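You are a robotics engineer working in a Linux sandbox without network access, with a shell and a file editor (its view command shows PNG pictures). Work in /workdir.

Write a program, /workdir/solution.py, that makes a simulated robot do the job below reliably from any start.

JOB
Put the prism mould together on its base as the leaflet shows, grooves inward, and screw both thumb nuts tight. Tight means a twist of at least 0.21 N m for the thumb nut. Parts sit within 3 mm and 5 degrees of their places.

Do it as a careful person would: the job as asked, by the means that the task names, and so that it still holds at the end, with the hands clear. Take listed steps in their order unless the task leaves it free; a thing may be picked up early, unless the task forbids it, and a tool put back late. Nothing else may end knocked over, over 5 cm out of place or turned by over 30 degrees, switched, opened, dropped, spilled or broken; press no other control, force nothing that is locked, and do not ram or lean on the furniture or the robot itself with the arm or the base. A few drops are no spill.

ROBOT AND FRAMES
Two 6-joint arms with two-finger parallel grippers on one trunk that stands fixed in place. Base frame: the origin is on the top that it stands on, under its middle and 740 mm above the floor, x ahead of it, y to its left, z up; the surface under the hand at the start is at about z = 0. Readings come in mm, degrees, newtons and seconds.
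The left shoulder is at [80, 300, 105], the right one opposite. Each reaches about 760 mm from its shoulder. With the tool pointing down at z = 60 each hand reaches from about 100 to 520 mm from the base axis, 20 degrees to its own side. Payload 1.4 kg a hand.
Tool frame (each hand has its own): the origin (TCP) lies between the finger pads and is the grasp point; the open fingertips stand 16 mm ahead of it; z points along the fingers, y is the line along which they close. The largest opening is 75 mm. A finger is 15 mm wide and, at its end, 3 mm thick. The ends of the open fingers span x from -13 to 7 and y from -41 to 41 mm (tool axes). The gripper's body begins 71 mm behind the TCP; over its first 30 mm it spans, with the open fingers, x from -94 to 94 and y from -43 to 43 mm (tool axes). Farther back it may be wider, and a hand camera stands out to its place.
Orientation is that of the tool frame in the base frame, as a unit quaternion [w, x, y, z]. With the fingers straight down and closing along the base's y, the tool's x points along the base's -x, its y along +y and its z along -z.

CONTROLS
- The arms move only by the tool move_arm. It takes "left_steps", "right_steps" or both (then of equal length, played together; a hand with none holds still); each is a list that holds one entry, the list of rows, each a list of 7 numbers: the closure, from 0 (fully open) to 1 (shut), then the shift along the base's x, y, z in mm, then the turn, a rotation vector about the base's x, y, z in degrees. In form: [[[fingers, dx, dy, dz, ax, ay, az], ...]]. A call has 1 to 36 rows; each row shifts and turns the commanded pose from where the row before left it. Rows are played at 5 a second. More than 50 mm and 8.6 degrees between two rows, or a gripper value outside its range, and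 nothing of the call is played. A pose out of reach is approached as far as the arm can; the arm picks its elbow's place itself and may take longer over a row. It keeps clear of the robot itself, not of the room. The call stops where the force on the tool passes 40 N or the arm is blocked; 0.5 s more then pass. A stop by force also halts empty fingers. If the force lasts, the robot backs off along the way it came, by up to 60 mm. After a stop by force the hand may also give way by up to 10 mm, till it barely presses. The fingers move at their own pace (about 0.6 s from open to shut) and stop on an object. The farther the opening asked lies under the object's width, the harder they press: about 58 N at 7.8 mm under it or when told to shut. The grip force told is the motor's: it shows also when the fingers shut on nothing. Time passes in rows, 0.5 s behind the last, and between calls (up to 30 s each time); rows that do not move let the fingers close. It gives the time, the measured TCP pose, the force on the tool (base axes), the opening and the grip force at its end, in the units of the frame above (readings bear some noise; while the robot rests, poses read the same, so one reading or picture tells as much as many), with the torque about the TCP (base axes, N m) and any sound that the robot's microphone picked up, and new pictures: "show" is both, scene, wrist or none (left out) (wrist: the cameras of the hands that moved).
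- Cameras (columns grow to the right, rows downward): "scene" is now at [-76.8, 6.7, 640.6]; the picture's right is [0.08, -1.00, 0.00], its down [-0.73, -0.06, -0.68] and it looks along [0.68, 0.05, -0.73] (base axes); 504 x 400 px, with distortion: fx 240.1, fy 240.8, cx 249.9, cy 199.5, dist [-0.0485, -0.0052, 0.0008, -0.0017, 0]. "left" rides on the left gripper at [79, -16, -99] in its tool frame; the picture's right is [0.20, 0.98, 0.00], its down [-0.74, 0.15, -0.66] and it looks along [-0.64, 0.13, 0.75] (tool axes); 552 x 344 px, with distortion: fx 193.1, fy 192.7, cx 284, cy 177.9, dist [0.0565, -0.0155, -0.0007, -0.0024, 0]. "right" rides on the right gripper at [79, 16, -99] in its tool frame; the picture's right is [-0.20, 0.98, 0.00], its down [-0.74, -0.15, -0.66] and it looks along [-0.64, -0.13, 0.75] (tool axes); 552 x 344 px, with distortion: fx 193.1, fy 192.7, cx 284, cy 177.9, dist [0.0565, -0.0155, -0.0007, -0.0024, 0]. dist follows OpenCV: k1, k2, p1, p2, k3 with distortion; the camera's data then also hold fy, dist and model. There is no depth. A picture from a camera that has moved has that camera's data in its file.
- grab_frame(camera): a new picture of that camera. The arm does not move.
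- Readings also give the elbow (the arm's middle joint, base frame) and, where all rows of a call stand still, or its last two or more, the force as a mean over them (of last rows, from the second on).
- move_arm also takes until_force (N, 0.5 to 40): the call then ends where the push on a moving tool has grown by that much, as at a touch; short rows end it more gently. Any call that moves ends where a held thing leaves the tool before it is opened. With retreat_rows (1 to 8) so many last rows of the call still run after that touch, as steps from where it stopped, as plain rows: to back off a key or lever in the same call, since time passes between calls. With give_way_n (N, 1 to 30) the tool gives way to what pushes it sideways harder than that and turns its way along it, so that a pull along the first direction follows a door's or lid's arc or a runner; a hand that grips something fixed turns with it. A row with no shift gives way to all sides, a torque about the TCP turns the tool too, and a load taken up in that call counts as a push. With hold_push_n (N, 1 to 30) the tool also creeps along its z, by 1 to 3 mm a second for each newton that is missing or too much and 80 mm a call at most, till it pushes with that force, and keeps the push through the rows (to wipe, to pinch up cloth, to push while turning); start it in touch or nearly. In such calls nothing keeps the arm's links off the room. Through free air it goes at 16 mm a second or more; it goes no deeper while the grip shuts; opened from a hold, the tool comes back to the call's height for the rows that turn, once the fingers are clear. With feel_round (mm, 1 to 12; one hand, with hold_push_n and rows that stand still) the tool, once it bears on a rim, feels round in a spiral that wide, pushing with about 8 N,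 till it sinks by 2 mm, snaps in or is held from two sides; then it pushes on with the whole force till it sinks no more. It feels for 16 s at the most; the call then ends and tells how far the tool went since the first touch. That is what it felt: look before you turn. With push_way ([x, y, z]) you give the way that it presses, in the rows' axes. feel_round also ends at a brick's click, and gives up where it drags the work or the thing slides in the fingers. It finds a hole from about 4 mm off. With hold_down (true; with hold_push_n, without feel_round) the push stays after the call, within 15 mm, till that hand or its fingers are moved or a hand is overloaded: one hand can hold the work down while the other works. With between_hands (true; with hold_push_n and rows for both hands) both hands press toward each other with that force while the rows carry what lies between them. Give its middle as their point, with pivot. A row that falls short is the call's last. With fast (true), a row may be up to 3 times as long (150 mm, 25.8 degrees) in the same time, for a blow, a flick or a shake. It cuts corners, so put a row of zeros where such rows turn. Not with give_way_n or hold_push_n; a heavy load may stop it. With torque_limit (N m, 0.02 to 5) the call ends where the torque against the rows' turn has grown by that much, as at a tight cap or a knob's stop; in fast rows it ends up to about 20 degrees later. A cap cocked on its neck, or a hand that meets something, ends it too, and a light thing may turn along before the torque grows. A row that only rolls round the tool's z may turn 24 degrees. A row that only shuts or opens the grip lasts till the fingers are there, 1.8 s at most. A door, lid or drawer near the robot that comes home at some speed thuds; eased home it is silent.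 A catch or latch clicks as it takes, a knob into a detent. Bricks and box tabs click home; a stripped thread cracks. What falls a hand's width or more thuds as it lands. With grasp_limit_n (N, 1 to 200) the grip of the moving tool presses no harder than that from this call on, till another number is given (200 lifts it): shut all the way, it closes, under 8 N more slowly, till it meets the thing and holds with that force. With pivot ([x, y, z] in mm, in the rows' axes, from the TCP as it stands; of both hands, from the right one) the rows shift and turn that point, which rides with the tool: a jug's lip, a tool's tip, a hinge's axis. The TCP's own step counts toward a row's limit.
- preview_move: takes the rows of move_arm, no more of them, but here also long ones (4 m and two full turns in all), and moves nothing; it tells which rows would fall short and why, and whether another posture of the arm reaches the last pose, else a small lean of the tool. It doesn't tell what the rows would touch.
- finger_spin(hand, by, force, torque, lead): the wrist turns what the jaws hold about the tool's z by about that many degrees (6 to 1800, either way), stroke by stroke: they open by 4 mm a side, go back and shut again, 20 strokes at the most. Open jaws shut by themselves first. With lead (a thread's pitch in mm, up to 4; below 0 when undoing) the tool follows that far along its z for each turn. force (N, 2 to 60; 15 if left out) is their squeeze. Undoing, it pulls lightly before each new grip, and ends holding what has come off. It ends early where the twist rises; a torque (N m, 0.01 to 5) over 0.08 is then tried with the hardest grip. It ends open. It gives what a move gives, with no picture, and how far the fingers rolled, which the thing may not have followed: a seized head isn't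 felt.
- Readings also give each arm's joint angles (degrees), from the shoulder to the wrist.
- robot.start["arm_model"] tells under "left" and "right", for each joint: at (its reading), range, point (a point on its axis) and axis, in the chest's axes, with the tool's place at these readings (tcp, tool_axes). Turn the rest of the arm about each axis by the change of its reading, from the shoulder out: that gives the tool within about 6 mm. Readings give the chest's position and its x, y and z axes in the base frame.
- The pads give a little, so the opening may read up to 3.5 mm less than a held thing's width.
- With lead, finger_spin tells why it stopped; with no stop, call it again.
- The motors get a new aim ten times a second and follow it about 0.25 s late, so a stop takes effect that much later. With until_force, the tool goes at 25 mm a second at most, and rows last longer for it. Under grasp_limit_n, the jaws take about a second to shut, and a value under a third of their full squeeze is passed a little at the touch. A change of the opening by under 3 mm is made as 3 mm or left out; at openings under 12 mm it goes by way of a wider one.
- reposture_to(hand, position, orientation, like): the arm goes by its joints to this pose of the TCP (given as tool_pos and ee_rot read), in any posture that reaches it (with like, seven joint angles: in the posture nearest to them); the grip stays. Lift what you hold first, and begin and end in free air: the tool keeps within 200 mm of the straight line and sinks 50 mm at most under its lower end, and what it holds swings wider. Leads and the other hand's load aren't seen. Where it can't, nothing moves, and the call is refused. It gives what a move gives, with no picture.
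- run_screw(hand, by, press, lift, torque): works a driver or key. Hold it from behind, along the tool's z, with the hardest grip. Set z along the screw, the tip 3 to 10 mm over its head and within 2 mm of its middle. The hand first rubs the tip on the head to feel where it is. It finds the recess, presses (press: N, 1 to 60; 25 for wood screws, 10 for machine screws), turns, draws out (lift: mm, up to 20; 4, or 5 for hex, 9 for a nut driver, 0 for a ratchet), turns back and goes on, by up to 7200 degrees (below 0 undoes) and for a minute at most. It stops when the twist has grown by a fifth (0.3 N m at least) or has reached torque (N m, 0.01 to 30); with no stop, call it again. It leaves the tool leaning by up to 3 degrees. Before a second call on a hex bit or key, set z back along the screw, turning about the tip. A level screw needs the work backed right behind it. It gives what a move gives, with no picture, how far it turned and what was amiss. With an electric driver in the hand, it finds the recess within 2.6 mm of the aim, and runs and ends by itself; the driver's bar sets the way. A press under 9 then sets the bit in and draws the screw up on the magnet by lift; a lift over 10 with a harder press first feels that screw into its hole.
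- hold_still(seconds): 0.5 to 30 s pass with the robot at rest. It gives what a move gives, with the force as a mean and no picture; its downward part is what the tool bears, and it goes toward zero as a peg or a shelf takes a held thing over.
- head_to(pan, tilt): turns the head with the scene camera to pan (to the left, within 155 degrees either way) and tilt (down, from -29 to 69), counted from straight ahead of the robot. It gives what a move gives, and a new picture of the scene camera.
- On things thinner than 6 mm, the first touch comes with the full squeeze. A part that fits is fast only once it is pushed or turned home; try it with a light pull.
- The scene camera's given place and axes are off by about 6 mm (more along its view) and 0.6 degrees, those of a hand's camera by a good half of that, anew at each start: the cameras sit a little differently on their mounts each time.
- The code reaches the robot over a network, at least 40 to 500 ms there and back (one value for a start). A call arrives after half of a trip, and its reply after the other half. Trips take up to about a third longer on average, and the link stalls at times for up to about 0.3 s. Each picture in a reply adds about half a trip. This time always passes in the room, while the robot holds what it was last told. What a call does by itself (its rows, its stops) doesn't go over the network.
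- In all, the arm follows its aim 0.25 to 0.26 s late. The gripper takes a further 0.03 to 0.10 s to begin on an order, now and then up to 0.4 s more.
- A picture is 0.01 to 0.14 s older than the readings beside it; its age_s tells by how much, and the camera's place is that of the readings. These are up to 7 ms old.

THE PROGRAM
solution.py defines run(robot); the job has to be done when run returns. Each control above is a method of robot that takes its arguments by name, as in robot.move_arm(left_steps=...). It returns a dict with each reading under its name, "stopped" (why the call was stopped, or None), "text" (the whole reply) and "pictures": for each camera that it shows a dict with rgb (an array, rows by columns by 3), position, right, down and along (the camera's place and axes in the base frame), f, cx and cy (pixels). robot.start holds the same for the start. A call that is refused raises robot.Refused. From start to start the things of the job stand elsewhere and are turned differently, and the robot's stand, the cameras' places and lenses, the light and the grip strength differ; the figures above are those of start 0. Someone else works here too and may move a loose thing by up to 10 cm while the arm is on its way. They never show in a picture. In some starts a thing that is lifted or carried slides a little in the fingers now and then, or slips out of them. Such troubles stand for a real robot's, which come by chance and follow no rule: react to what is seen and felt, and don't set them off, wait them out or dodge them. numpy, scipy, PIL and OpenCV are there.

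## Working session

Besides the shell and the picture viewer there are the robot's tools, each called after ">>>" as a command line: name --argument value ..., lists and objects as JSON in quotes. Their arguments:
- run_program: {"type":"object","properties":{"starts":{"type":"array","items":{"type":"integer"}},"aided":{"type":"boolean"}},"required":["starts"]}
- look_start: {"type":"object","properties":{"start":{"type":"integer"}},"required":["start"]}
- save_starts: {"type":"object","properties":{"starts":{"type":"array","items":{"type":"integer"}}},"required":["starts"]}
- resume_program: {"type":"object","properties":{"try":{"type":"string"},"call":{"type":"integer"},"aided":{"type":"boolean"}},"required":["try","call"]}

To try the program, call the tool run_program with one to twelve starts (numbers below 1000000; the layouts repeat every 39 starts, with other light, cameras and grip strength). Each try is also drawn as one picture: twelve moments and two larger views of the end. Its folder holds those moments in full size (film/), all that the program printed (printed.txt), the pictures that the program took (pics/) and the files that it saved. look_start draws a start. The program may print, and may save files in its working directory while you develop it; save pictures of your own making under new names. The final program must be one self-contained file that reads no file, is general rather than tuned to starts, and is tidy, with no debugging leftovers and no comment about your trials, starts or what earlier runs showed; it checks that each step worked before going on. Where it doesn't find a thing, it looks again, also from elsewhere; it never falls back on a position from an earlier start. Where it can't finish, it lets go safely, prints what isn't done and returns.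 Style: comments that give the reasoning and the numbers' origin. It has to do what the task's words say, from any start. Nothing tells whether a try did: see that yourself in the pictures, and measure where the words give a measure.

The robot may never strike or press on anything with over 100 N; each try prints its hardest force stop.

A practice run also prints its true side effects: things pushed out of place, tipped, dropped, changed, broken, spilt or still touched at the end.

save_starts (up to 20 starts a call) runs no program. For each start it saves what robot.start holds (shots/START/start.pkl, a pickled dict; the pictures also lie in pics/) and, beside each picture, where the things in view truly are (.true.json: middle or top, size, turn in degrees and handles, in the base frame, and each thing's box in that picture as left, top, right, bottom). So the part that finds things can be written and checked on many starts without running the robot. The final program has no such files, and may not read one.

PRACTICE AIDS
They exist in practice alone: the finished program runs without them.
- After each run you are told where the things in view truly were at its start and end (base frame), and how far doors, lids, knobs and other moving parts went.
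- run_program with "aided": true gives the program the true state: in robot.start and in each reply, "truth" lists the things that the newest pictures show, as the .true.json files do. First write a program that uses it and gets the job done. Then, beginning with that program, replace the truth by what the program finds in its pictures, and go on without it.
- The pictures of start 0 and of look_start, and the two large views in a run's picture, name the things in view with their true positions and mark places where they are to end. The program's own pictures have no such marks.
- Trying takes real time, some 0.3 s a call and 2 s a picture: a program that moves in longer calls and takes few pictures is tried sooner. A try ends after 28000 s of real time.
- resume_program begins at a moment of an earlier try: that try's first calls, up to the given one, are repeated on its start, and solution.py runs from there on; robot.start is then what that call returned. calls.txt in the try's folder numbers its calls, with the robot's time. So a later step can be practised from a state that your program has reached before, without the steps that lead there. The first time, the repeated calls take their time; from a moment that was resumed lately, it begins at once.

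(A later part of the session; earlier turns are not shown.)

```bash
cd /workdir; cat src/d_arm.py
```

```text
# ---------------------------------------------------------------------------- the arms

JOINTS = [0, 1, 3, 4, 5, 6]     # the third of the seven joint readings is a dummy
SHOULDER, ELBOW, WRIST = 1, 2, 3        # pitch joints; the wrist's limit bounds the reach with fingers down
NO_LOAD = np.zeros(3), 0.0      # centre in tool axes, weight in newtons


class Arm:
    """One arm: where its tool truly is, and how to get it to a true pose in spite of its friction."""

    # Per joint, from comparing readings with pictures of the base.
    OFFSET = (0.8, 0.8, 1.2, 3.0, 3.0, 2.5)             # spread of the constant reading errors
    WANDER = np.array([0.05, 0.06, 0.08, 0.12, 0.12, 0.12])      # the part that changes with posture
    FLEX = np.array([0.47, 0.08, 0.02, 0.11, 0.08, 0.11])        # share of its lag that the reading doesn't show
    FRICTION = (0.55, 1.3, 1.1, 0.8, 0.85, 0.65)        # how far a moving joint trails its aim
    STICTION = np.array([0.15, 0.5, 0.4, 0.4, 0.25, 0.2])       # a shorter step may not break it loose
    COMPLIANCE = np.array([0.7, 0.7, 0.65, 7, 7.5, 7])  # degrees that it yields to a load of 1 N m

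    def __init__(self, robot, name, belief):
        self.robot, self.name, self.belief = robot, name, belief
        start = robot.start
        model, chest = start['arm_model'][name], np.array(start['chest position'])
        self.home, self.range = np.array(model['at'])[JOINTS], np.array(model['range'])[JOINTS]
        self.points, self.axes = np.array(model['point'])[JOINTS] + chest, np.array(model['axis'])[JOINTS]
        self.axes /= norm(self.axes, axis=1, keepdims=True)
        self.home_pose = pose(np.array(model['tcp']) + chest, turn(turn_vector(np.array(model['tool_axes']).T)))
        self.side = np.sign(self.points[0, 1])
        self.clockwise = np.sign(self.axes[5] @ self.home_pose[:3, 2])      # the sense of the last joint

        self.offset, self.shift = belief.add(self.OFFSET), belief.add((10, 10, 8))
        self.sag, self.flex = belief.add((0.4, 0.4, 0.4)), belief.add((0.05, 0.02, 0.02, 0.03, 0.03, 0.03))
        self.wander = belief.add(self.WANDER)

        self.reading = self.aim = self.read_joints(start)
        self.joints, self.lag = self.reading, np.zeros(6)
        self.opening, self.closure = start[name + '_grip_width'], 0.0
        self.held, self.load, self.idle_twist = None, NO_LOAD, 0.1
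        # A joint rests anywhere in a band about its aim. Its middle and half width are learnt on the way.
        self.band = np.c_[np.zeros(6), self.FRICTION]
        self.band_doubt = np.tile(np.diag([0.2 ** 2, 0.2 ** 2]), (6, 1, 1))

        mount = inv(self.read_pose(start)) @ camera_pose(start['pictures'][name])
        self.camera = Thing(belief, 'camera', mount, (3.3, 2.2, 3.3, 0.3, 0.3, 0.3), self)
        self.fingers = Thing(belief, 'fingers', np.eye(4), np.zeros(6), self, finger_shape(np.sign(mount[1, 3])))

    # ---- kinematics

    def forward(self, q):
        """Tool poses for a stack of joint angles, and their Jacobians at the tool."""
        q = np.atleast_2d(q)
        R, p = np.tile(np.eye(3), (len(q), 1, 1)), np.zeros((len(q), 3))
        points, axes = [], []
        for point, axis, angle in zip(self.points, self.axes, (q - self.home).T):
            points.append(R @ point + p)
            axes.append(R @ axis)
            R = R @ turn(np.outer(angle, axis))
            p = points[-1] - R @ point
        T = np.tile(np.eye(4), (len(q), 1, 1))
        T[:, :3, :3], T[:, :3, 3] = R @ self.home_pose[:3, :3], R @ self.home_pose[:3, 3] + p
        axes, levers = np.stack(axes, 2), T[:, :3, 3:] - np.stack(points, 2)
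        return T, np.concatenate([np.cross(axes, levers, axis=1) * RAD, axes], 1)

    def guess(self, goals):
        """Rough joint angles with the elbow up and the wrist not flipped, as the arm stands at the start."""
        wrist = goals[:, :3, 3] - 165 * goals[:, :3, 2] - self.points[0]     # the last two axes meet 165 mm behind the tool
        pan = np.arctan2(wrist[:, 1], wrist[:, 0]) / RAD
        rest = turn(np.outer(-pan, UP)) @ goals[:, :3, :3] @ self.home_pose[:3, :3].T
        q = np.tile(self.home, (len(goals), 1))
        q[:, 0] += pan * self.axes[0, 2]
        q[:, 3:] += Rotation.from_matrix(rest).as_euler('YXZ', degrees=True) * self.axes[(3, 4, 5), (1, 0, 2)]
        return q

    def inverse(self, goals, lean=False):
        """Joint angles for a stack of poses. With `lean`, the tool tilts where the wrist would hit its limit."""
        q = self.guess(goals)
        for _ in range(40):
            T, J = self.forward(q)
            error = np.c_[goals[:, :3, 3] - T[:, :3, 3], turn_vector(goals[:, :3, :3] @ T[:, :3, :3].transpose(0, 2, 1))]
            step = np.linalg.solve(J, error[..., None])[..., 0]
            if lean:
                way = np.linalg.solve(J, np.c_[np.zeros((len(q), 3)), J[:, 3:, WRIST]][..., None])[..., 0]
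                excess = q[:, WRIST] + step[:, WRIST] - self.limits()[WRIST, 1] - self.errors(self.belief.x, q)[:, WRIST] + 0.5
                step -= way * (np.maximum(excess, 0) / way[:, WRIST])[:, None]
            q += step * np.minimum(1, 15 / (np.abs(step).max(1, keepdims=True) + 1e-9))
            if np.abs(step).max() < 2e-3:
                break
        return q

    def limits(self):
        """The robot refuses aims within 2 degrees of a limit, and the aim runs ahead by the friction.

        The elbow stays bent by 30 degrees: nearer to straight, a millimetre of reach takes degrees of turn.
        """
        limits = self.range + (3.8, -3.8)
        limits[ELBOW, 0] = 30
        return limits

    def weight_levers(self, q):
        """Lever of the hand's weight about the three pitch joints, in units of 300 mm."""
        return self.forward(q)[1][:, 2, 1:4] / (300 * RAD)

    def errors(self, x, q):
        """True joint angles minus `joints`, for a stack of postures."""
        errors = np.tile(x[self.offset] + x[self.wander] + x[self.flex] * self.lag, (len(np.atleast_2d(q)), 1))
        errors[:, 1:4] += x[self.sag] * self.weight_levers(q)
        return errors

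    def frame(self, x):
        """The tool's true pose for state x, and how that moves with x (see Thing.frame)."""
        (T,), (J,) = self.forward(self.joints + self.errors(x, self.joints))
        T[:3, 3] += x[self.shift]
        J, G = twist_map(T[:3, 3]) @ J, np.zeros((6, len(x)))
        G[:, self.offset] = G[:, self.wander] = J
        G[:, self.flex], G[:, self.sag] = J * self.lag, J[:, 1:4] * self.weight_levers(self.joints)
        G[:3, self.shift] = np.eye(3)
        return T, G

    @property
    def pose(self):
        return self.frame(self.belief.x)[0]

    def joints_for(self, poses, lean=False):
        """The values of `joints` that put the tool truly at these poses."""
        x = self.belief.x
        q = self.inverse(pose(-x[self.shift]) @ np.array(poses), lean)
        q[:, 5] = (q[:, 5] + 180) % 360 - 180
        return q - self.errors(x, q)

    def poses_at(self, q):
        return pose(self.belief.x[self.shift]) @ self.forward(q + self.errors(self.belief.x, q))[0]

    def room(self, poses):
        """For each pose, how many degrees the joint nearest to its limit has left (negative: out of reach)."""
        q, limits = self.joints_for(poses), self.limits()
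        room = np.minimum(q - limits[:, 0], limits[:, 1] - q).min(1)
        return np.where(norm((self.poses_at(q) - poses)[:, :3, 3], axis=1) < 1, room, -99)

    # ---- readings

    def read_pose(self, reply):
        w, *xyz = reply[self.name + '_ee_rot']
        return pose(reply[self.name + '_tool_pos'], Rotation.from_quat([*xyz, w]).as_matrix())

    def read_joints(self, reply):
        """Joint readings come in steps of 0.1 degrees, 0.7 mm at the tool; the pose reading refines them."""
        q = np.array(reply[self.name + '_joint angles'])[JOINTS]
        (T,), (J,) = self.forward(q)
        return q + np.linalg.solve(J.T @ J + np.eye(6), J.T @ step_between(T, self.read_pose(reply)))

    def take_in(self, reply):
        self.reply, self.opening = reply, reply[self.name + '_grip_width']
        self.reading = self.read_joints(reply)
        lag = self.reading - self.aim
        joints = self.reading + self.FLEX * lag
        keep = np.exp(-norm(joints - self.joints) / 50)
        jolt = np.hypot(0.01, 0.06 * np.minimum(np.abs(lag - self.lag), 1))
        self.belief.loosen(self.wander, np.hypot(self.WANDER * np.sqrt(1 - keep ** 2), jolt), keep)
        self.band_doubt += np.diag([0.02 ** 2 + (1 - keep) * 0.15 ** 2, 0.01 ** 2 + (1 - keep) * 0.07 ** 2])
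        self.joints, self.lag = joints, lag

    def middle(self, q):
        """For a stack of postures, how far from them the aim must lie to carry the load and push no way."""
        T, J = self.forward(q)
        centre, weight = self.load
        lift = J[:, 2] / RAD + np.cross(J[:, 3:].transpose(0, 2, 1), (T[:, :3, :3] @ centre)[:, None])[..., 2]
        return self.band[:, 0] + self.COMPLIANCE * weight * lift / 1000

    def learn_band(self, heading, shortfall):
        """A joint that has just moved freely has stopped at the trailing edge of its band."""
        for j in np.flatnonzero(heading):
            h, P = np.array([1, heading[j]]), self.band_doubt[j]
            gain = P @ h / (h @ P @ h + 0.13 ** 2)
            self.band[j] += gain * np.clip(shortfall[j], -0.7, 0.7)
            self.band_doubt[j] = P - np.outer(gain, h @ P)

    # ---- moving

    def send(self, aims, rest=1, **options):
        """Plays joint aims as rows of move_arm. Gives False if a torque limit or the arm's reach cut that short."""
        poses, rows = self.forward(np.array([self.aim, *aims]))[0], []
        for a, b in zip(poses, poses[1:]):
            step = step_between(a, b)
            n = int(max(norm(step[:3]) / 48, norm(step[3:]) / 8.3)) + 1      # a row may be 50 mm, 8.6 degrees
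            rows += [[self.closure, *(step / n).tolist()]] * n
        rows += [[self.closure, 0, 0, 0, 0, 0, 0]] * rest
        for i in range(0, len(rows), 36):
            reply = self.robot.move_arm(**{self.name + '_steps': [rows[i:i + 36]]}, **options)
            stop = reply['stopped']
            if stop or 'out of reach' in reply['text']:
                print('STOP', self.name, stop, reply[self.name + '_torque'], reply[self.name + '_joint angles'])
                self.find_aim(reply)
                if stop and not ('torque_limit' in options and 'torque' in stop):
                    raise Trouble(stop)
                return False
        self.aim = aims[-1] if len(aims) else self.aim
        self.take_in(reply)
        return True

    def find_aim(self, reply):
        """After a stop the robot's aim isn't known, so it is set anew to where the arm stands."""
        self.aim = (self.read_joints(reply) + self.band[:, 0]).clip(*(self.range + (2.5, -2.5)).T)
        T = self.forward(self.aim)[0][0]
        *xyz, w = Rotation.from_matrix(T[:3, :3]).as_quat().tolist()
        try:
            reply = self.robot.reposture_to(hand=self.name, position=T[:3, 3].tolist(), orientation=[w, *xyz],
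                                            like=reply[self.name + '_joint angles'])
        except self.robot.Refused:      # the robot then aims at where it was stopped
            self.aim = self.read_joints(reply)
        self.take_in(reply)

    def follow(self, path, free=True, **options):
        """Leads the joints along `path`, aiming ahead of each by its friction.

        A joint left at the edge of its band slips on later, so in `free` air the aim ends in the middle.
        """
        start = at = turned_at = self.joints
        heading, aims = np.zeros(6), []
        for q, middle in zip(path, self.middle(np.array(path))):
            way = np.where(np.abs(q - at) > 0.02, np.sign(q - at), 0)
            turned_at = np.where(way * heading < 0, at, turned_at)
            heading, at = np.where(way, way, heading), np.where(way, q, at)
            aims.append(at + middle + heading * self.band[:, 1])
        aims += [aims[-1]] + [at + middle] * free
        done = self.send(np.clip(aims, *(self.range + (2.2, -2.2)).T), rest=0, **options)
        if not done and norm((self.forward(at)[0] - self.forward(self.joints)[0])[0, :3, 3]) > 15:
            raise Trouble('a pose is out of reach')
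        if done and free:
            moved = np.abs(at - turned_at) > np.where(turned_at == start, self.STICTION, 0.45)
            self.learn_band(heading * moved, at - self.joints)
        self.last = at - start, at - self.joints
        return done

    def line(self, start, goal, speed):
        """Joint angles along a straight line between two true poses."""
        step = step_between(start, goal)
        return self.joints_for([nudge(start, step * u) for u in easing(max(norm(step[:3]), 4 * norm(step[3:])), speed)], True)

    def swing(self, start, goal, speed):
        """Joint angles between two true poses, each joint turning evenly, so none passes its limit."""
        a, b = self.joints_for([start, goal], True)
        return a + np.outer(easing(np.max(np.abs(b - a) * (6, 6, 6, 4, 4, 4)), speed), b - a)

    def move(self, goal, speed=100.0, free=True):
        return self.follow(self.line(self.pose, goal, speed), free)

    def inch(self, goal, point, reach, hover, tolerance):
        """A short move after which `sink` would take `point` (tool axes) exactly where `goal` puts it.

        Friction makes every joint that is set moving stop about 0.1 degrees off, so only those are
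        moved that gain more than they risk. `reach` is how far the load sticks out from the point.
        Gives False, without moving, if that is so within `tolerance` at about `hover` above the goal.
        """
        wanted, J = self.joints_for([goal], True)[0] - self.joints, self.jacobian(point)
        sideways = (J - np.outer(J[:, SHOULDER], J[2] / J[2, SHOULDER])) * np.c_[[1, 1, 0, 0.5, 0.5, 0.05 + reach * RAD]]
        best, lowest = np.zeros(6), norm(sideways @ wanted) ** 2
        if lowest > tolerance ** 2:
            lowest = np.inf
            for chosen in map(np.array, itertools.product((False, True), repeat=6)):
                if chosen.any() and not chosen[SHOULDER]:
                    step = np.zeros(6)
                    step[chosen] = np.linalg.lstsq(sideways[:, chosen], sideways @ wanted, rcond=None)[0]
                    cost = norm(sideways @ (wanted - step)) ** 2 + norm(sideways * chosen * np.hypot(0.1, 0.04 * step)) ** 2
                    if cost < lowest and step[WRIST] <= max(self.limits()[WRIST, 1] - self.joints[WRIST], 0):
                        best, lowest = step, cost
        too_low = hover - J[2] @ (best - wanted)
        if abs(too_low) > 2:
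            best[SHOULDER] = too_low / J[2, SHOULDER]
        if best.any():
            # A step too short to break a joint loose gets a run-up.
            run_up = self.joints - np.sign(best) * 0.5 * (np.abs(best) < self.STICTION)
            self.follow([run_up] * (2 if (run_up != self.joints).any() else 0) + [self.joints + best / 2, self.joints + best])
        return bool(best.any())

    def sink(self, point, depth):
        """Lowers `point` by the shoulder alone: however that joint sticks and slips, the way is the same."""
        step = np.eye(6)[SHOULDER] * -depth / self.jacobian(point)[2, SHOULDER]
        self.follow(self.joints + np.outer((0.25, 0.5, 0.75, 1), step), free=False)

    def twist(self):
        """The clockwise torque, in N m, that the hand is read to exert about the vertical."""
        return self.reply[self.name + '_torque'][2]

    def jacobian(self, point):
        (T,), (J,) = self.forward(self.joints)
        return np.vstack([J[:3] + np.cross(J[3:].T, T[:3, :3] @ point).T * RAD, J[3:]])

    def picture(self):
        """A picture from the hand's camera, with readings of the same moment."""
        reply = self.robot.move_arm(show='wrist', **{self.name + '_steps': [[[self.closure, 0, 0, 0, 0, 0, 0]]]})
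        self.take_in(reply)
        return reply['pictures'][self.name]

    def relax(self):
        """Moves the aim to the middle of the band, so that the arm neither creeps nor pushes."""
        self.send(self.joints + self.middle(self.joints), rest=0)

    def set_opening(self, opening, **options):
        self.closure = float(np.clip(1 - opening / FULL_OPENING, 0, 1))
        self.send([], rest=2, **options)


def camera_pose(picture):
    return pose(picture['position'], turn(turn_vector(np.c_[picture['right'], picture['down'], picture['along']])))


def easing(length, speed):
    """Shares of a way, one for each row of 0.2 s, that start and end gently."""
    n = int(np.ceil(length / (0.2 * speed) * 1.3 + 0.01))
    u = np.arange(1, n + 1) / n
    return u - 0.5 * np.sin(2 * np.pi * u) / (2 * np.pi)
```

```bash
cd /workdir; sed -n 1,330p src/f_job.py
```

```text
# ---------------------------------------------------------------------------- ways to hold a part

def grip(x, y, z, yaw, lean):
    """A tool pose in a part's frame; `lean` tilts the hand toward its camera's side."""
    return upright(x, y, z, yaw) @ FINGERS_DOWN @ pose(rotation=turn((0, -lean, 0)))


def bar_grips(shifts, leans, x=0.0, top=WALL_HEIGHT, yaws=(0,)):
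    """Grips across a bar, 8 mm under its top and shifted along it toward the camera, with costs."""
    return [(upright(x, yaw=yaw) @ grip(-shift, 0, top - 8, 0, lean), cost + abs(lean - leans[0]) / 10)
            for yaw in yaws for shift, cost in shifts.items() for lean in leans]


class Handling:
    def __init__(self, weight, width, spare, grips, turns, entry, end=(0, 0, 0)):
        self.weight = weight    # from how far it pulls the arm down
        self.width = width      # between the pads
        self.spare = spare      # room left on each side while the fingers go down over it
        self.grips = grips      # tool poses in the part's frame, with costs
        self.turns = turns      # turns about its upright axis that leave it the same
        self.entry = entry      # how far above its seat it meets what guides it
        self.end = end          # one of the two points of its underside that have to go in


ANY_TURN = range(0, 360, 10)
HANDLING = {
    # The fingers must pass beside the stud, so a plate is held 17 mm past its middle.
    'plate': Handling(7.2, 12, 9, bar_grips({-17: 0, 45: 4}, (0, -5, 5, 10, 15, 20), yaws=(0, 180)), [0], FENCE_TOP - BASE_TOP, (95, 0, 0)),
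    # Held toward the camera, a wall shows it the end that goes into the groove.
    'wall': Handling(5.2, 10, 9, bar_grips({20: 0, 10: 0.5, 30: 0.5, 0: 1.5}, (5, 0, 10, 15, 20, 25, 30)), [0, 180], WALL_HEIGHT, (83, 0, 0)),
    # A fallen wall is only 10 mm high, so the fingertips go right down to the floor.
    'fallen wall': Handling(5.2, 40, 4.5, [(grip(0, 0, 16, yaw, 0), 0) for yaw in (0, 180)], [0], 0, (83, 0, 0)),
    'hopper': Handling(5.5, 5, 9, bar_grips({15: 0, 0: 0.5, 30: 1}, (20, 10, 15, 25, 30, 35, 40), 25, HOPPER_HEIGHT, (90, -90)),
                       [0, 180], STUD_TOP - BASE_TOP - WALL_HEIGHT, (0, STUD_Y, 0)),
    # The fingertips stand 16 mm ahead of the tool's origin, so they end 3 mm above a ring's underside.
    'collar': Handling(0.5, 22, 8, [(grip(0, 0, 20, 0, lean), lean / 10) for lean in (0, 10, 20)], ANY_TURN,
                       STUD_TOP - BASE_TOP - WALL_HEIGHT - EAR_HEIGHT),
    'nut': Handling(0.7, 27.5, 8, [(grip(0, 0, 19, 0, 0), 0)], ANY_TURN,
                    STUD_TOP - BASE_TOP - WALL_HEIGHT - EAR_HEIGHT - COLLAR_HEIGHT - THREAD),
}
# A wall is taken from the other hand well to one side of it, and leaning, since it is held high.
OFFERED_GRIPS = bar_grips({40: 0, 30: 1}, (25, 20, 30))

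# What may have happened to a thing since it was last seen (see View.correct).
PUSHED = (6, 6, 0, 0, 0, 3)             # on the table
SLID = (4, 0.1, 4, 0.3, 4, 0.3)         # between the pads, in tool axes
SHIFTED = (4, 2, 3, 1.5, 2, 1)          # on the base
TWIST = 0.45            # N m above what is read while the nut runs free: the 0.21 asked, and room for error
ROUND_NUT = 44.0        # the opening at which the fingers go round a nut
NUT_SEAT = BASE_TOP + WALL_HEIGHT + EAR_HEIGHT + COLLAR_HEIGHT
MAST = np.array([(0, 0, z, 55) for z in range(0, 300, 20)])      # the robot keeps its hands out of these balls
SCREWED = (0, 0, 3, 0, 0, 0)            # on a stud
PLAY = (0.6, 0.6, 0.02, 0.1, 0.1, 0.3)  # what a seat leaves open


def drawn_in(T):
    """For a level hand, the pose 100 mm back with the fingers down. Swung while level, it would sweep far out."""
    return pose(T[:3, 3] - 100 * T[:3, 2], turn(90 * np.cross(T[:3, 2], (0, 0, -1))) @ T[:3, :3])


def role(kind):
    """A fallen wall is a wall all the same."""
    return kind.split()[-1]


# ---------------------------------------------------------------------------- the job

class Job:
    def __init__(self, robot):
        self.robot, self.belief = robot, Belief()
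        self.left, self.right = self.arms = [Arm(robot, name, self.belief) for name in ('left', 'right')]
        self.scene = Thing(self.belief, 'camera', camera_pose(robot.start['pictures']['scene']), (5, 4, 5, 0.4, 0.4, 0.4))
        self.parts = [Thing(self.belief, kind, np.eye(4), np.zeros(6)) for kind in LOOKS for _ in range(LOOKS[kind].count)]
        self.base, self.lost = self.parts[0], set(self.parts)
        self.placed, self.origins = {}, {}      # the parts by their steps; where each was taken from
        self.out = set(self.arms)               # the arms that are not parked
        self.meeting_place = self.dropped_at = np.eye(4)
        for arm in self.arms:
            View(robot.start['pictures'][arm.name], arm.camera, []).correct([[arm.fingers]])

    @property
    def things(self):
        """The parts whose places are known."""
        return [part for part in self.parts if part not in self.lost and part.parent not in self.lost]

    def other(self, arm):
        return self.right if arm is self.left else self.left

    # ---- seeing

    def view(self, arm):
        view = View(arm.picture(), arm.camera, self.things)
        for piece in gripper_pieces(arm.opening):
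            view.block(carry(inv(arm.camera.local), piece), 3)
        return view

    def look(self, arm, jolts=()):
        """Takes a picture with this hand and corrects the belief; gives the things that it showed."""
        for thing in self.things:
            if thing.parent is None:
                self.belief.loosen(thing.slot, (0.05, 0.05, 0, 0, 0, 0.02))
        mould = [self.base, *self.placed.values()]
        groups = [mould] + [[thing] for thing in self.things if thing not in mould]
        groups = [group for group in groups if norm(group[0].pose[:2, 3] - arm.pose[:2, 3]) < 160 + 40 * (group is mould)]
        if arm.opening > FULL_OPENING - 0.6 and arm.closure == 0:
            groups.append([arm.fingers])
        return self.view(arm).correct(groups, jolts)

    def see(self, arm, jolts):
        """A look that has to show all these things."""
        found = self.look(arm, jolts)
        for thing in jolts:
            if thing not in found or thing.marks > 15 and thing.match < thing.enough:
                if thing.parent is self.base and thing not in self.placed.values():
                    self.lost.add(thing)
                raise Trouble(f'the {thing.kind} is not where it was expected')

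    def search(self, view):
        """Takes up those of the lost parts that this view shows."""
        search, b = Search(view), self.belief
        search.cover(self.things)
        for kind in LOOKS:
            missing = [part for part in self.parts if part in self.lost and role(part.kind) == role(kind)]
            finds = search.find(kind)
            if kind == 'fallen wall':       # any pale strip looks like one, so it counts only in the row where one was dropped
                finds = (T for T in finds if (np.abs((inv(self.dropped_at) @ T)[:2, 3]) < (60, 190)).all())
            for part, T in zip(missing, finds):
                if part is self.base:       # it looks the same both ways round, but the parts on it are counted from one end
                    T = T @ upright(yaw=180 * (T[:3, 0] @ part.pose[:3, 0] < 0))
                elif self.base not in self.lost and (np.abs((inv(self.base.pose) @ T)[:2, 3]) < BASE_SIZE).all():
                    T = lifted(T, BASE_TOP - T[2, 3])
                self.lost.remove(part)
                view.things, part.kind = self.things, kind
                part.put(T, (4, 4, 0, 0, 0, 2))
                if kind == 'plate':
                    view.face(part)
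                # Fitted from a wide doubt, its place gets tied to the camera's error.
                b.loosen(part.slot, (15, 15, 0.02 if part is self.base else 0.3, 0.01, 0.01, 0))
                b.x, b.P = view.fit([part], b.x, (2.5, 2))[:2]
                b.loosen(part.slot, (1.5, 1.5, 0, 0, 0, 0.7))
                search.cover(self.things)
                print('found', kind, part.pose[:3, 3], round(yaw_of(part.pose), 1))
        return search

    def survey(self):
        """Finds all loose parts afresh, with the arms out of the way; the hands look for what stays hidden."""
        self.park(*self.arms)
        self.lost |= {part for part in self.parts if part.parent is None}
        picture = self.robot.grab_frame(camera='scene')['pictures']['scene']
        self.meeting_place = self.search(View(picture, self.scene, self.things)).meeting_place()
        for arm in self.arms:
            if self.base not in self.lost:      # the base's known shape shows how far the arm's readings are off
                self.look_from(arm, self.base.pose @ upright(-50, 60 * arm.side))
                self.see(arm, {self.base: PUSHED})
        for pan, arm in itertools.product((0, -60, 45), self.arms):
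            if self.lost:
                self.look_from(arm, self.beside(arm, pan))
                self.look(arm)
                self.search(self.view(arm))
        if self.base in self.lost:
            raise Trouble('the base is not to be seen')

    def look_from(self, arm, spot):
        self.park(self.other(arm))
        arm.closure = 0.0
        self.travel(arm, lifted(spot, 135) @ FINGERS_DOWN)

    # ---- keeping clear

    def clearance(self, arm, poses, opening, without=None, load=None):
        """Distance, at each tool pose, between the hand (with its load) and the other parts' edges."""
        housing = carry(arm.camera.local, corners((-21, 21), (-21, 21), (-25, 0)))
        pieces = gripper_pieces(opening) + [housing, HEEL]
        if load:
            pieces += [carry(load.local, corners(*box.T)) for box in load.shape.boxes]
        hulls = [np.unique(ConvexHull(piece).equations.round(3), axis=0) for piece in pieces]
        others = [thing for thing in self.things if thing not in (without, load)]
        balls = np.vstack([MAST] + [np.c_[carry(thing.pose, thing.shape.point), np.abs(thing.shape.radius)][::2] for thing in others])
        points, radii = balls[:, :3], balls[:, 3]
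        result = []
        for T in poses:
            near = norm(points - T[:3, 3], axis=1) < 190
            local = carry(inv(T), points[near])
            result.append(min(((local @ hull[:, :3].T + hull[:, 3]).max(1) - radii[near]).min(initial=99) for hull in hulls))
        return np.array(result)

    def travel(self, arm, goal):
        """Goes up, across and down to `goal`, as low as leaves 15 mm of room on the way across."""
        if arm.pose[2, 2] > -0.5:
            arm.move(drawn_in(arm.pose))
        start, ways = arm.pose, []
        lowest = max(start[2, 3], goal[2, 3])
        for height in np.arange(lowest, max(lowest + 20, 220), 10):
            a, b = lifted(start, height - start[2, 3]), lifted(goal, height - goal[2, 3])
            across = arm.swing(a, b, 200)
            room = self.clearance(arm, arm.poses_at(across), arm.opening, load=arm.held).min()
            ways.append((min(room, 15) - 0.05 * height, a, across, b))      # beside the mast, height gains nothing
            if room > 15:
                break
        _, a, across, b = max(ways, key=lambda way: way[0])
        self.out.add(arm)
        arm.follow([*arm.line(start, a, 100), *across, *arm.line(b, goal, 100)])

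    def beside(self, arm, pan):
        """A spot on the table near the arm's foot, turned outward by `pan` from straight ahead."""
        return pose(arm.points[0] * (1, 1, 0)) @ upright(yaw=pan * arm.side) @ upright(215)

    def park(self, *arms):
        """Swings the hands out to their own sides, where they hide little and are in no one's way."""
        for arm in arms:
            if arm in self.out and not arm.held:
                self.travel(arm, lifted(self.beside(arm, 45), 135) @ FINGERS_DOWN)
                self.out.remove(arm)

    # ---- choosing a grip

    def strain(self, arm, part, poses, rise, opening):
        """Cost of working at each tool pose: joints near their limits, the hand near other things."""
        poses = np.array(poses)
        room = np.minimum(arm.room(poses), arm.room(lifted(poses, rise)))
        cost = np.maximum(4 - room, 0) + 10 * np.maximum(-room, 0)
        gap = self.clearance(arm, poses[room > -6], opening, without=part)
        cost[room > -6] += 0.5 * np.maximum(6 - gap, 0) + 5 * np.maximum(1.5 - gap, 0)
        return cost + np.abs(arm.joints_for(poses)[:, 5]) / 100

    def choose(self, arm, part, goal, rise):
        """The grip, and the turns of the part and of its goal, with which both ends are easiest."""
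        how, costs = HANDLING[part.kind], []
        holds, own_costs = zip(*OFFERED_GRIPS if part.parent in self.arms else how.grips)
        for T, up, spare in ((part.pose, 55, how.spare), (goal, rise, 3)):
            poses = [T @ upright(yaw=yaw) @ hold for hold in holds for yaw in how.turns]
            costs.append(self.strain(arm, part, poses, up, how.width + 2 * spare).reshape(len(holds), -1))
        total = costs[0].min(1) + costs[1].min(1) + own_costs
        k = total.argmin()
        print('choose', arm.name, part.kind, k, costs[0][k].min(), costs[1][k].min())
        over = part.shape.boxes[:, 1, 2].max() - holds[k][2, 3] + 16
        return Plan(total[k], arm, holds[k], over, how.turns[costs[0][k].argmin()], how.turns[costs[1][k].argmin()])

    # ---- picking up

    def grasp(self, arm, part, force=200):
        arm.set_opening(0, grasp_limit_n=force)
        print('  closed', arm.opening, arm.reply[arm.name + '_grip_force'])
        if not -4 < arm.opening - HANDLING[part.kind].width < 2:
            raise Trouble(f'the fingers closed to {arm.opening:.0f} mm on the {part.kind}')

    def hover(self, part, plan):
        """Goes over a part and finds it from close by. Gives False if it faces the other way than planned."""
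        arm, b = plan.arm, self.belief
        part.anchor = part.anchor @ upright(yaw=plan.pick_turn)
        self.park(self.other(arm))
        arm.closure = 0.0
        self.travel(arm, lifted(part.pose @ plan.hold, plan.over + 35))
        if role(part.kind) in ('plate', 'wall'):      # pushed lengthwise, most of its edges would still match
            along = np.r_[25 * part.local[:2, 0], np.zeros(4)]
            b.P[part.slot, part.slot] += np.outer(along, along)
        self.see(arm, {part: PUSHED})
        return not (part.kind == 'plate' and self.view(arm).face(part))

    def pick(self, part, plan):
        how, arm, hold, over = HANDLING[part.kind], plan.arm, plan.hold, plan.over
        arm.closure = 1 - (how.width + 2 * how.spare) / FULL_OPENING
        arm.move(lifted(part.pose @ hold, over + 6), speed=60)
        self.see(arm, {part: PUSHED})
        arm.move(part.pose @ hold, speed=50)
        self.see(arm, {part: PUSHED})
        for _ in range(4):
            if not arm.inch(part.pose @ hold, np.zeros(3), 40, hover=0, tolerance=1.0):
                break
        print('  grasp miss', step_between(arm.pose, part.pose @ hold))
        if norm(step_between(arm.pose, part.pose @ hold)[:3]) > 7:
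            raise Trouble(f'the hand does not get round the {part.kind}')
        self.grasp(arm, part)
        giver = self.other(arm) if self.other(arm).held else None
        # Where it can be put back: a wall from the other hand has room where this hand found its plate.
        self.origins[part] = self.origins[self.placed['plate', arm.side]] if giver else part.pose
        # The pads centre it and square it up; along them it stays as it stood.
        part.hand_over(arm, (0.4, 3, 0.3, 2, 0.3, 2))
        part.constrain(inv(hold), (99, 0.3, 99, 0.6, 99, 0.4))
        arm.held, arm.load = part, (carry(part.local, (0, 0, part.shape.boxes[:, 1, 2].max() / 2)), how.weight)
        arm.band_doubt[:, 0, 0] += (0.03 * how.weight) ** 2
        if giver:
            giver.held, giver.load = None, NO_LOAD
            giver.set_opening(FULL_OPENING)
            arm.relax()
            giver.move(giver.pose @ upright(z=-45), speed=40)
            self.park(giver)
        else:
            arm.move(lifted(arm.pose, 25), speed=50)
        self.see(arm, {part: SLID})
        print('  held', step_between(inv(hold), part.local), arm.reply[arm.name + '_force'])

    # ---- putting down

    def heights(self, part, goal):
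        """How far the two ends of the part's underside are above their places."""
        ends = np.outer((1, -1), HANDLING[part.kind].end)
        return (carry(part.pose, ends) - carry(goal, ends))[:, 2]

    def over(self, arm, goal, height):
        """The tool pose that has the held part at `height` above its goal."""
        return lifted(goal, height) @ inv(arm.held.local)

    def line_up(self, arm, goal, entry):
        """Inches the held part over the mouth of its seat; gives how far that shifted it."""
        part, before = arm.held, arm.held.pose
        for tolerance in (0.5, 0.5, 0.5, 0.6, 0.6, 0.7, 0.7, 0.8, 0.9, 1.0):
            if not arm.inch(self.over(arm, goal, entry), part.local[:3, 3], norm(HANDLING[part.kind].end), 5, tolerance):
                break
            print('     inch', step_between(lifted(goal, entry), part.pose), 'step', arm.last[0], 'short', arm.last[1])
        return norm(step_between(before, part.pose)[:3])

    def enter(self, arm, goal, jolts):
        """Lets the lined-up part into the mouth of its seat; gives whether both its ends are well inside."""
        part, entry = arm.held, HANDLING[arm.held.kind].entry
        for depth in (4, 9, 14):        # a loaded shoulder may stick
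            arm.sink(part.local[:3, 3], self.heights(part, goal()).mean() - entry + depth)
            print('  touch', step_between(lifted(goal(), entry), part.pose))
            if self.heights(part, goal()).mean() < entry - 0.5:
                break
        for depth in (13, 19):
            arm.move(self.over(arm, goal(), entry - depth), speed=25, free=False)
            self.belief.loosen(self.base.slot, (0.3, 0.3, 0, 0, 0, 0.1))
            self.belief.loosen(part.slot, (0.3, 0.1, 0.3, 0.3, 0.5, 0.2))
            self.see(arm, jolts)
            print('  entered', self.heights(part, goal()) - entry, step_between(goal(), part.pose), arm.reply[arm.name + '_force'])
            inside = entry - self.heights(part, goal()).max()
            if not 1.5 < inside < 4.5:      # the lead-in is about 1.5 mm deep; short of that it rests on the rim
                break
```

```bash
cd /workdir; sed -n 331,660p src/f_job.py
```

```text
        return inside >= 4.5

    def insert(self, arm, part, seat):
        """Lowers the held part into its seat, a function that gives its pose on the base."""
        how = HANDLING[part.kind]
        jolts = {self.base: PUSHED, part: SLID}

        def goal():
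            return self.base.pose @ seat()

        aside = upright(15, -12 * np.sign(seat()[1, 3])) if part.kind == 'plate' else np.eye(4)
        self.travel(arm, self.over(arm, self.base.pose @ aside @ seat(), how.entry + 28))
        self.belief.loosen(part.slot, (0.7, 0.1, 0.7, 0.2, 0.7, 0.1))
        self.see(arm, jolts)
        arm.move(self.over(arm, goal(), how.entry + 7), speed=40)
        for attempt in range(4):
            for _ in range(4):
                self.see(arm, jolts)
                print('  align', step_between(lifted(goal(), how.entry), part.pose), 'short', arm.last[1])
                if self.line_up(arm, goal(), how.entry) < 3:
                    break
            if self.enter(arm, goal, jolts):
                break
            arm.move(self.over(arm, goal(), how.entry + 8), speed=40, free=False)
            arm.relax()
        else:
            raise Trouble(f'the {part.kind} does not go in')
        for _ in range(4):
            if self.lower(arm, goal()):
                break
            # It has caught on an edge or slid in the fingers; lifted a little, it can centre itself again.
            arm.move(self.over(arm, goal(), self.heights(part, goal()).max() + 4), speed=25)
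            self.see(arm, jolts)
        else:
            raise Trouble(f'the {part.kind} does not go down to its seat')
        self.belief.loosen(self.base.slot, (0.5, 0.5, 0, 0, 0, 0.2))
        self.let_go(arm)
        part.put(seat(), PLAY, self.base)
        self.see(arm, {self.base: PUSHED, part: SHIFTED})
        miss = step_between(seat(), part.local)
        print('  placed', miss, part.match)
        if norm(miss[:2]) > 3 or abs(miss[2]) > 3.5 or norm(miss[3:]) > 5:
            raise Trouble(f'the {part.kind} does not sit in its place')

    def lower(self, arm, goal):
        """Lets the held part down till it stands; gives whether that is at its goal.

        The soft arm presses with 0.7 N per mm that it aims too deep. Under that push, the height
        as reckoned from the joints may be up to 4 mm too great.
        """
        part, height = arm.held, np.inf
        for depth in (4, 9, 14):
            arm.move(self.over(arm, goal, -depth), speed=40, free=False)
            print('  down', self.heights(part, goal), step_between(goal, part.pose), arm.reply[arm.name + '_force'])
            before, height = height, self.heights(part, goal).max()
            if not 2 < height < 8 + depth / 2 or before - 0.5 < height:
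                break
        return self.heights(part, goal).mean() < 5

    def let_go(self, arm):
        part = arm.held
        part.hand_over(None, (0.5, 0.5, 0.5, 0.5, 0.5, 0.3))
        arm.held, arm.load = None, NO_LOAD
        arm.relax()
        arm.set_opening(max(HANDLING[part.kind].width, arm.opening) + 8)
        arm.band_doubt[:, 0, 0] += (0.03 * HANDLING[part.kind].weight) ** 2
        arm.move(lifted(arm.pose, 35), speed=50)

    def set_down(self, arm, spot):
        """Stands the held part on the table, turned as suits the hand."""
        part = arm.held
        spots = [spot @ upright(yaw=yaw) for yaw in HANDLING[part.kind].turns]
        spot = spots[self.strain(arm, part, [self.over(arm, T, 0) for T in spots], 30, arm.opening + 8).argmin()]
        self.park(self.other(arm))
        self.travel(arm, self.over(arm, spot, 25))
        self.look(arm, {part: SLID})
        arm.move(self.over(arm, spot, 6), speed=40)
        self.lower(arm, spot)
        self.let_go(arm)
        part.put(upright(*part.pose[:2, 3], spot[2, 3], yaw_of(part.pose)), (2, 2, 0.02, 0.01, 0.01, 1))

    # ---- screwing

    def arc(self, arm, nut, step=7.5):
        """Joint angles, `step` degrees apart, for a clockwise stroke about a nut.

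        At long reach the wrist's limit cuts the circle into two arcs. The hand keeps to the one that
        it is in, and leans a little only if both are too short.
        """
        centre = upright(*nut.pose[:2, 3], NUT_SEAT + 18)
        q = arm.joints_for([centre @ upright(yaw=yaw) @ FINGERS_DOWN for yaw in np.arange(0, 360, step)], lean=True)
        q = q[np.argsort(arm.clockwise * q[:, 5])]
        lean, within = np.arccos(-arm.poses_at(q)[:, 2, 2].clip(-1, 1)) / RAD, np.abs(q[:, 5]) < arm.limits()[5, 1] - 0.5
        for most in (0.3, 1.5, 3, 5):
            fits = within & (lean < most)
            arcs = [q[list(run)] for ok, run in itertools.groupby(range(len(q)), fits.__getitem__) if ok]
            path = max(arcs, key=lambda arc: len(arc) * step - 0.3 * np.abs(arc[:, 5] - arm.joints[5]).min(), default=[])
            if len(path) * step >= 60:
                return path
        raise Trouble('a nut is out of reach')

    def stroke(self, arm, nut, step):
        """The part of the arc that still lies ahead of the hand."""
        path = self.arc(arm, nut, step)
        return path[arm.clockwise * (path[:, 5] - arm.joints[5]) > 0]

    def reach_round(self, arm, nut):
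        """Puts the open fingers round a nut on its stud."""
        arm.closure = 1 - ROUND_NUT / FULL_OPENING
        self.park(self.other(arm))
        self.travel(arm, lifted(arm.poses_at(self.arc(arm, nut)[:1])[0], 35))
        self.see(arm, {self.base: PUSHED, nut: SCREWED})
        arm.move(arm.poses_at(self.arc(arm, nut)[:1])[0], speed=40)

    def wind_back(self, arm, nut):
        """Takes the open fingers round the nut to where a stroke begins, and centres them."""
        path = self.arc(arm, nut)
        arm.follow([*path[arm.clockwise * (path[:, 5] - arm.joints[5]) < 0][::-1], path[0]])
        self.see(arm, {self.base: PUSHED, nut: SCREWED})
        for _ in range(3):
            if not arm.inch(arm.poses_at(self.arc(arm, nut)[:1])[0], np.zeros(3), 0, hover=0, tolerance=1.5):
                break
        print('  stroke', len(path), 'nut', nut.local[2, 3], 'off', step_between(arm.pose, nut.pose)[:3])

    def end_stroke(self, arm, nut, start):
        """Lets go of the nut, which has followed the last joint since that stood at `start`; gives the angle."""
        angle = arm.clockwise * (arm.joints[5] - start)
        nut.anchor = lifted(nut.anchor, -angle / 360 * PITCH)
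        self.belief.loosen(nut.slot, (0.05, 0.05, 0.2, 0, 0, 0))
        arm.closure = 1 - ROUND_NUT / FULL_OPENING
        arm.relax()
        return angle

    def run_down(self, side):
        """Screws a nut down to just above its collar.

        Tightened alone, it would tip the hopper about the end plate and lift the other ear off.
        """
        arm, nut = self.left if side > 0 else self.right, self.placed['nut', side]
        self.reach_round(arm, nut)
        idle, turned = [], 0.0
        for _ in range(60):
            self.wind_back(arm, nut)
            left = nut.local[2, 3] - NUT_SEAT - 0.65
            if left < 0.2:
                arm.idle_twist = np.median(idle or [arm.idle_twist])
                return
            if left > THREAD + 3 - turned / 360 * PITCH * 0.7:      # it lags far behind its thread
                break
            self.grasp(arm, nut, 20)
            start = arm.joints[5]
            if arm.follow(self.stroke(arm, nut, 7.5)[:int(left / PITCH * 360 / 7.5)], free=False, torque_limit=0.3):
                idle.append(arm.twist())
            print('    w', arm.opening, arm.reply[arm.name + '_force'], arm.reply[arm.name + '_torque'], arm.lag)
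            turned += self.end_stroke(arm, nut, start)
        raise Trouble('a nut does not go down its thread')

    def tighten(self, arm, nut):
        """Turns a nut on till it takes the twist.

        Against a tight nut, the soft wrist builds up 0.14 N m for each degree. So the steps are
        short enough to read the twist after each of them and stop in time.
        """
        self.reach_round(arm, nut)
        for _ in range(6):
            self.wind_back(arm, nut)
            self.grasp(arm, nut)
            start, twist, path = arm.joints[5], 0, self.stroke(arm, nut, 1.25)
            while twist < TWIST and len(path) > 3:
                path = path[3 if twist < 0.15 else 1:]
                arm.follow(path[:1], free=False)
                twist = arm.twist() - arm.idle_twist
                print('    twist', round(twist, 2), arm.lag, round(arm.joints[5], 1), arm.opening)
            print('TIGHT', arm.name, self.end_stroke(arm, nut, start))
            if twist >= TWIST:
                arm.move(lifted(arm.pose, 35), speed=50)
                if abs(nut.local[2, 3] - NUT_SEAT) > 2.5:
                    raise Trouble('a nut has jammed before reaching its collar')
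                return
        raise Trouble('a nut does not get tight')

    # ---- the steps

    def seat(self, step):
        """Where the part of this step belongs, in the base's frame."""
        kind, where = step
        if kind == 'plate':         # its grooves, on its -y side, face the middle
            return upright(0, where * PLATE_Y, BASE_TOP, 90 - 90 * where)
        if kind == 'wall':          # between the grooves' floors, as the plates truly stand in their holders
            a, b = (carry(self.placed['plate', side].local, (where * side, -2, 0)) for side in (1, -1))
            return upright(*(a + b)[:2] / 2, BASE_TOP, np.arctan2(a[1] - b[1], a[0] - b[0]) / RAD)
        below = {'hopper': 0, 'collar': EAR_HEIGHT, 'nut': EAR_HEIGHT + COLLAR_HEIGHT + THREAD}[kind]
        return upright(0, where * STUD_Y, BASE_TOP + WALL_HEIGHT + below)

    def held_out(self, arm):
        """The pose in which a level hand offers a fallen wall: top up, clear of the studs, in the other hand's reach."""
        spot = np.array([260, -70 * arm.side, 163])
        x, y, _ = spot - arm.points[0]
        return upright(*spot, np.arctan2(y, x) / RAD - 90) @ pose(rotation=turn((90, 0, 0)))

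    def stand_up(self, part):
        """Lifts a fallen wall by its edges and holds it out upright; gives the hand that is to take it.

        No hand can set it down that way, as one finger is then beneath it.
        """
        if (inv(part.pose) @ self.dropped_at)[1, 3] > 0:        # its top has fallen away from where it stood
            part.anchor = part.anchor @ upright(yaw=180)
        plan = min((self.choose(arm, part, self.held_out(arm), 0) for arm in self.arms), key=lambda plan: plan.cost)
        if plan.cost > 60:
            raise Trouble('no hand can take the fallen wall')
        arm = plan.arm
        # It is held by the half that will lie away from the other hand.
        plan = plan._replace(hold=pose((-15 * arm.side, 0, 16), plan.hold[:3, :3]))
        self.belief.loosen(part.slot, (0, 0, 2, *np.abs(part.local[:3, 0]) * 6))     # it may lie on a tray's rim
        self.hover(part, plan)
        self.pick(part, plan)
        level = self.over(arm, self.held_out(arm), 0)
        self.travel(arm, drawn_in(level))
        arm.move(level)
        self.look(arm, {part: SLID})
        part.kind, self.origins[part] = 'wall', self.origins[part] @ STOOD_UP
        part.put(part.local @ STOOD_UP, (3, 3, 3, 2, 2, 2), arm)
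        return self.other(arm)

    def fetch(self, step):
        """Picks up a part for this step with a hand that can also put it in; gives the plan."""
        kind, _ = step
        goal, rise = self.base.pose @ self.seat(step), HANDLING[kind].entry + 12
        loose = [part for part in self.things if role(part.kind) == kind and part not in self.placed.values()]
        if not loose:
            raise Trouble(f'no {kind} is to be seen')
        # A fallen wall comes last, when its neighbours are out of the fingers' way.
        part = min(loose, key=lambda part: (part.kind != kind, norm(part.pose[:2, 3] - goal[:2, 3])))
        arms = self.arms if part.kind == kind else [self.stand_up(part)]
        for _ in range(3):
            plan = min((self.choose(arm, part, goal, rise) for arm in arms), key=lambda plan: plan.cost)
            direct = plan.cost < 12
            if not direct and kind in ('collar', 'nut') and norm((part.pose - self.meeting_place)[:2, 3]) > 30:
                # Neither hand reaches both the part and its seat, so it is passed on by way of the table.
                plan = min((self.choose(arm, part, self.meeting_place, 30) for arm in self.arms), key=lambda plan: plan.cost)
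                self.hover(part, plan)
                self.pick(part, plan)
                self.set_down(plan.arm, self.meeting_place)
            elif plan.cost > 60:
                break
            elif self.hover(part, plan):
                self.pick(part, plan)
                return part, plan
        raise Trouble(f'no hand can take the {kind} to its place')

    def place(self, step):
        print('STEP', step)
        part, plan = self.fetch(step)
        self.insert(plan.arm, part, lambda: self.seat(step) @ upright(yaw=plan.seat_turn))
        self.placed[step] = part

    def recover(self):
        """Empties the hands and takes them up out of the way."""
        for arm in sorted(self.arms, key=lambda arm: arm.held is not None):
            part = arm.held
            if part and arm.opening > HANDLING[part.kind].width - 4.5:
                self.set_down(arm, self.origins[part])
            elif part:
                part.put(part.pose, np.zeros(6))
                self.lost.add(part)
                arm.held, arm.load, self.dropped_at = None, NO_LOAD, part.pose
            elif arm.closure == 1:
                arm.set_opening(min(arm.opening + 16, FULL_OPENING))
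            if arm in self.out:
                arm.move(lifted(arm.pose, max(125 - arm.pose[2, 3], 5)), speed=60)

    def persist(self, action):
        """Does a step; after a trouble it looks at everything afresh and tries again."""
        for attempt in range(6):
            try:
                if attempt or self.base in self.lost:
                    self.recover()
                    self.survey()
                return action()
            except (Trouble, self.robot.Refused) as trouble:
                print('Trouble:', trouble)
        raise Trouble('six attempts have failed')

    def tighten_both(self):
        """Tightening the second nut may ease the first, so that is tried again."""
        for arm in (self.left, self.right, self.left):
            self.tighten(arm, self.placed['nut', arm.side])

    def steps(self):
        for step in STEPS:
            yield f'put the {step[0]} at {step[1]} in its place', partial(self.place, step)
            if step[0] == 'nut':
                yield f'screw the nut at {step[1]} down', partial(self.run_down, step[1])
        yield 'tighten both nuts', self.tighten_both

    def assemble(self):
        steps = list(self.steps())
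        try:
            while steps:
                self.persist(steps[0][1])
                steps.pop(0)
        except Trouble:
            print('Not done:', '; '.join(name for name, _ in steps))
        for _ in range(3):
            try:
                self.recover()
                return self.park(*self.arms)
            except (Trouble, self.robot.Refused) as trouble:
                print('Trouble:', trouble)


# `over` is the lift from the grip that puts the fingertips level with the part's top.
Plan = namedtuple('Plan', 'cost arm hold over pick_turn seat_turn')
STEPS = [('plate', 1), ('plate', -1), *(('wall', x) for x in GROOVES[::-1]), ('hopper', 0),
         ('collar', -1), ('collar', 1), ('nut', -1), ('nut', 1)]


def run(robot):
    Job(robot).assemble()
```

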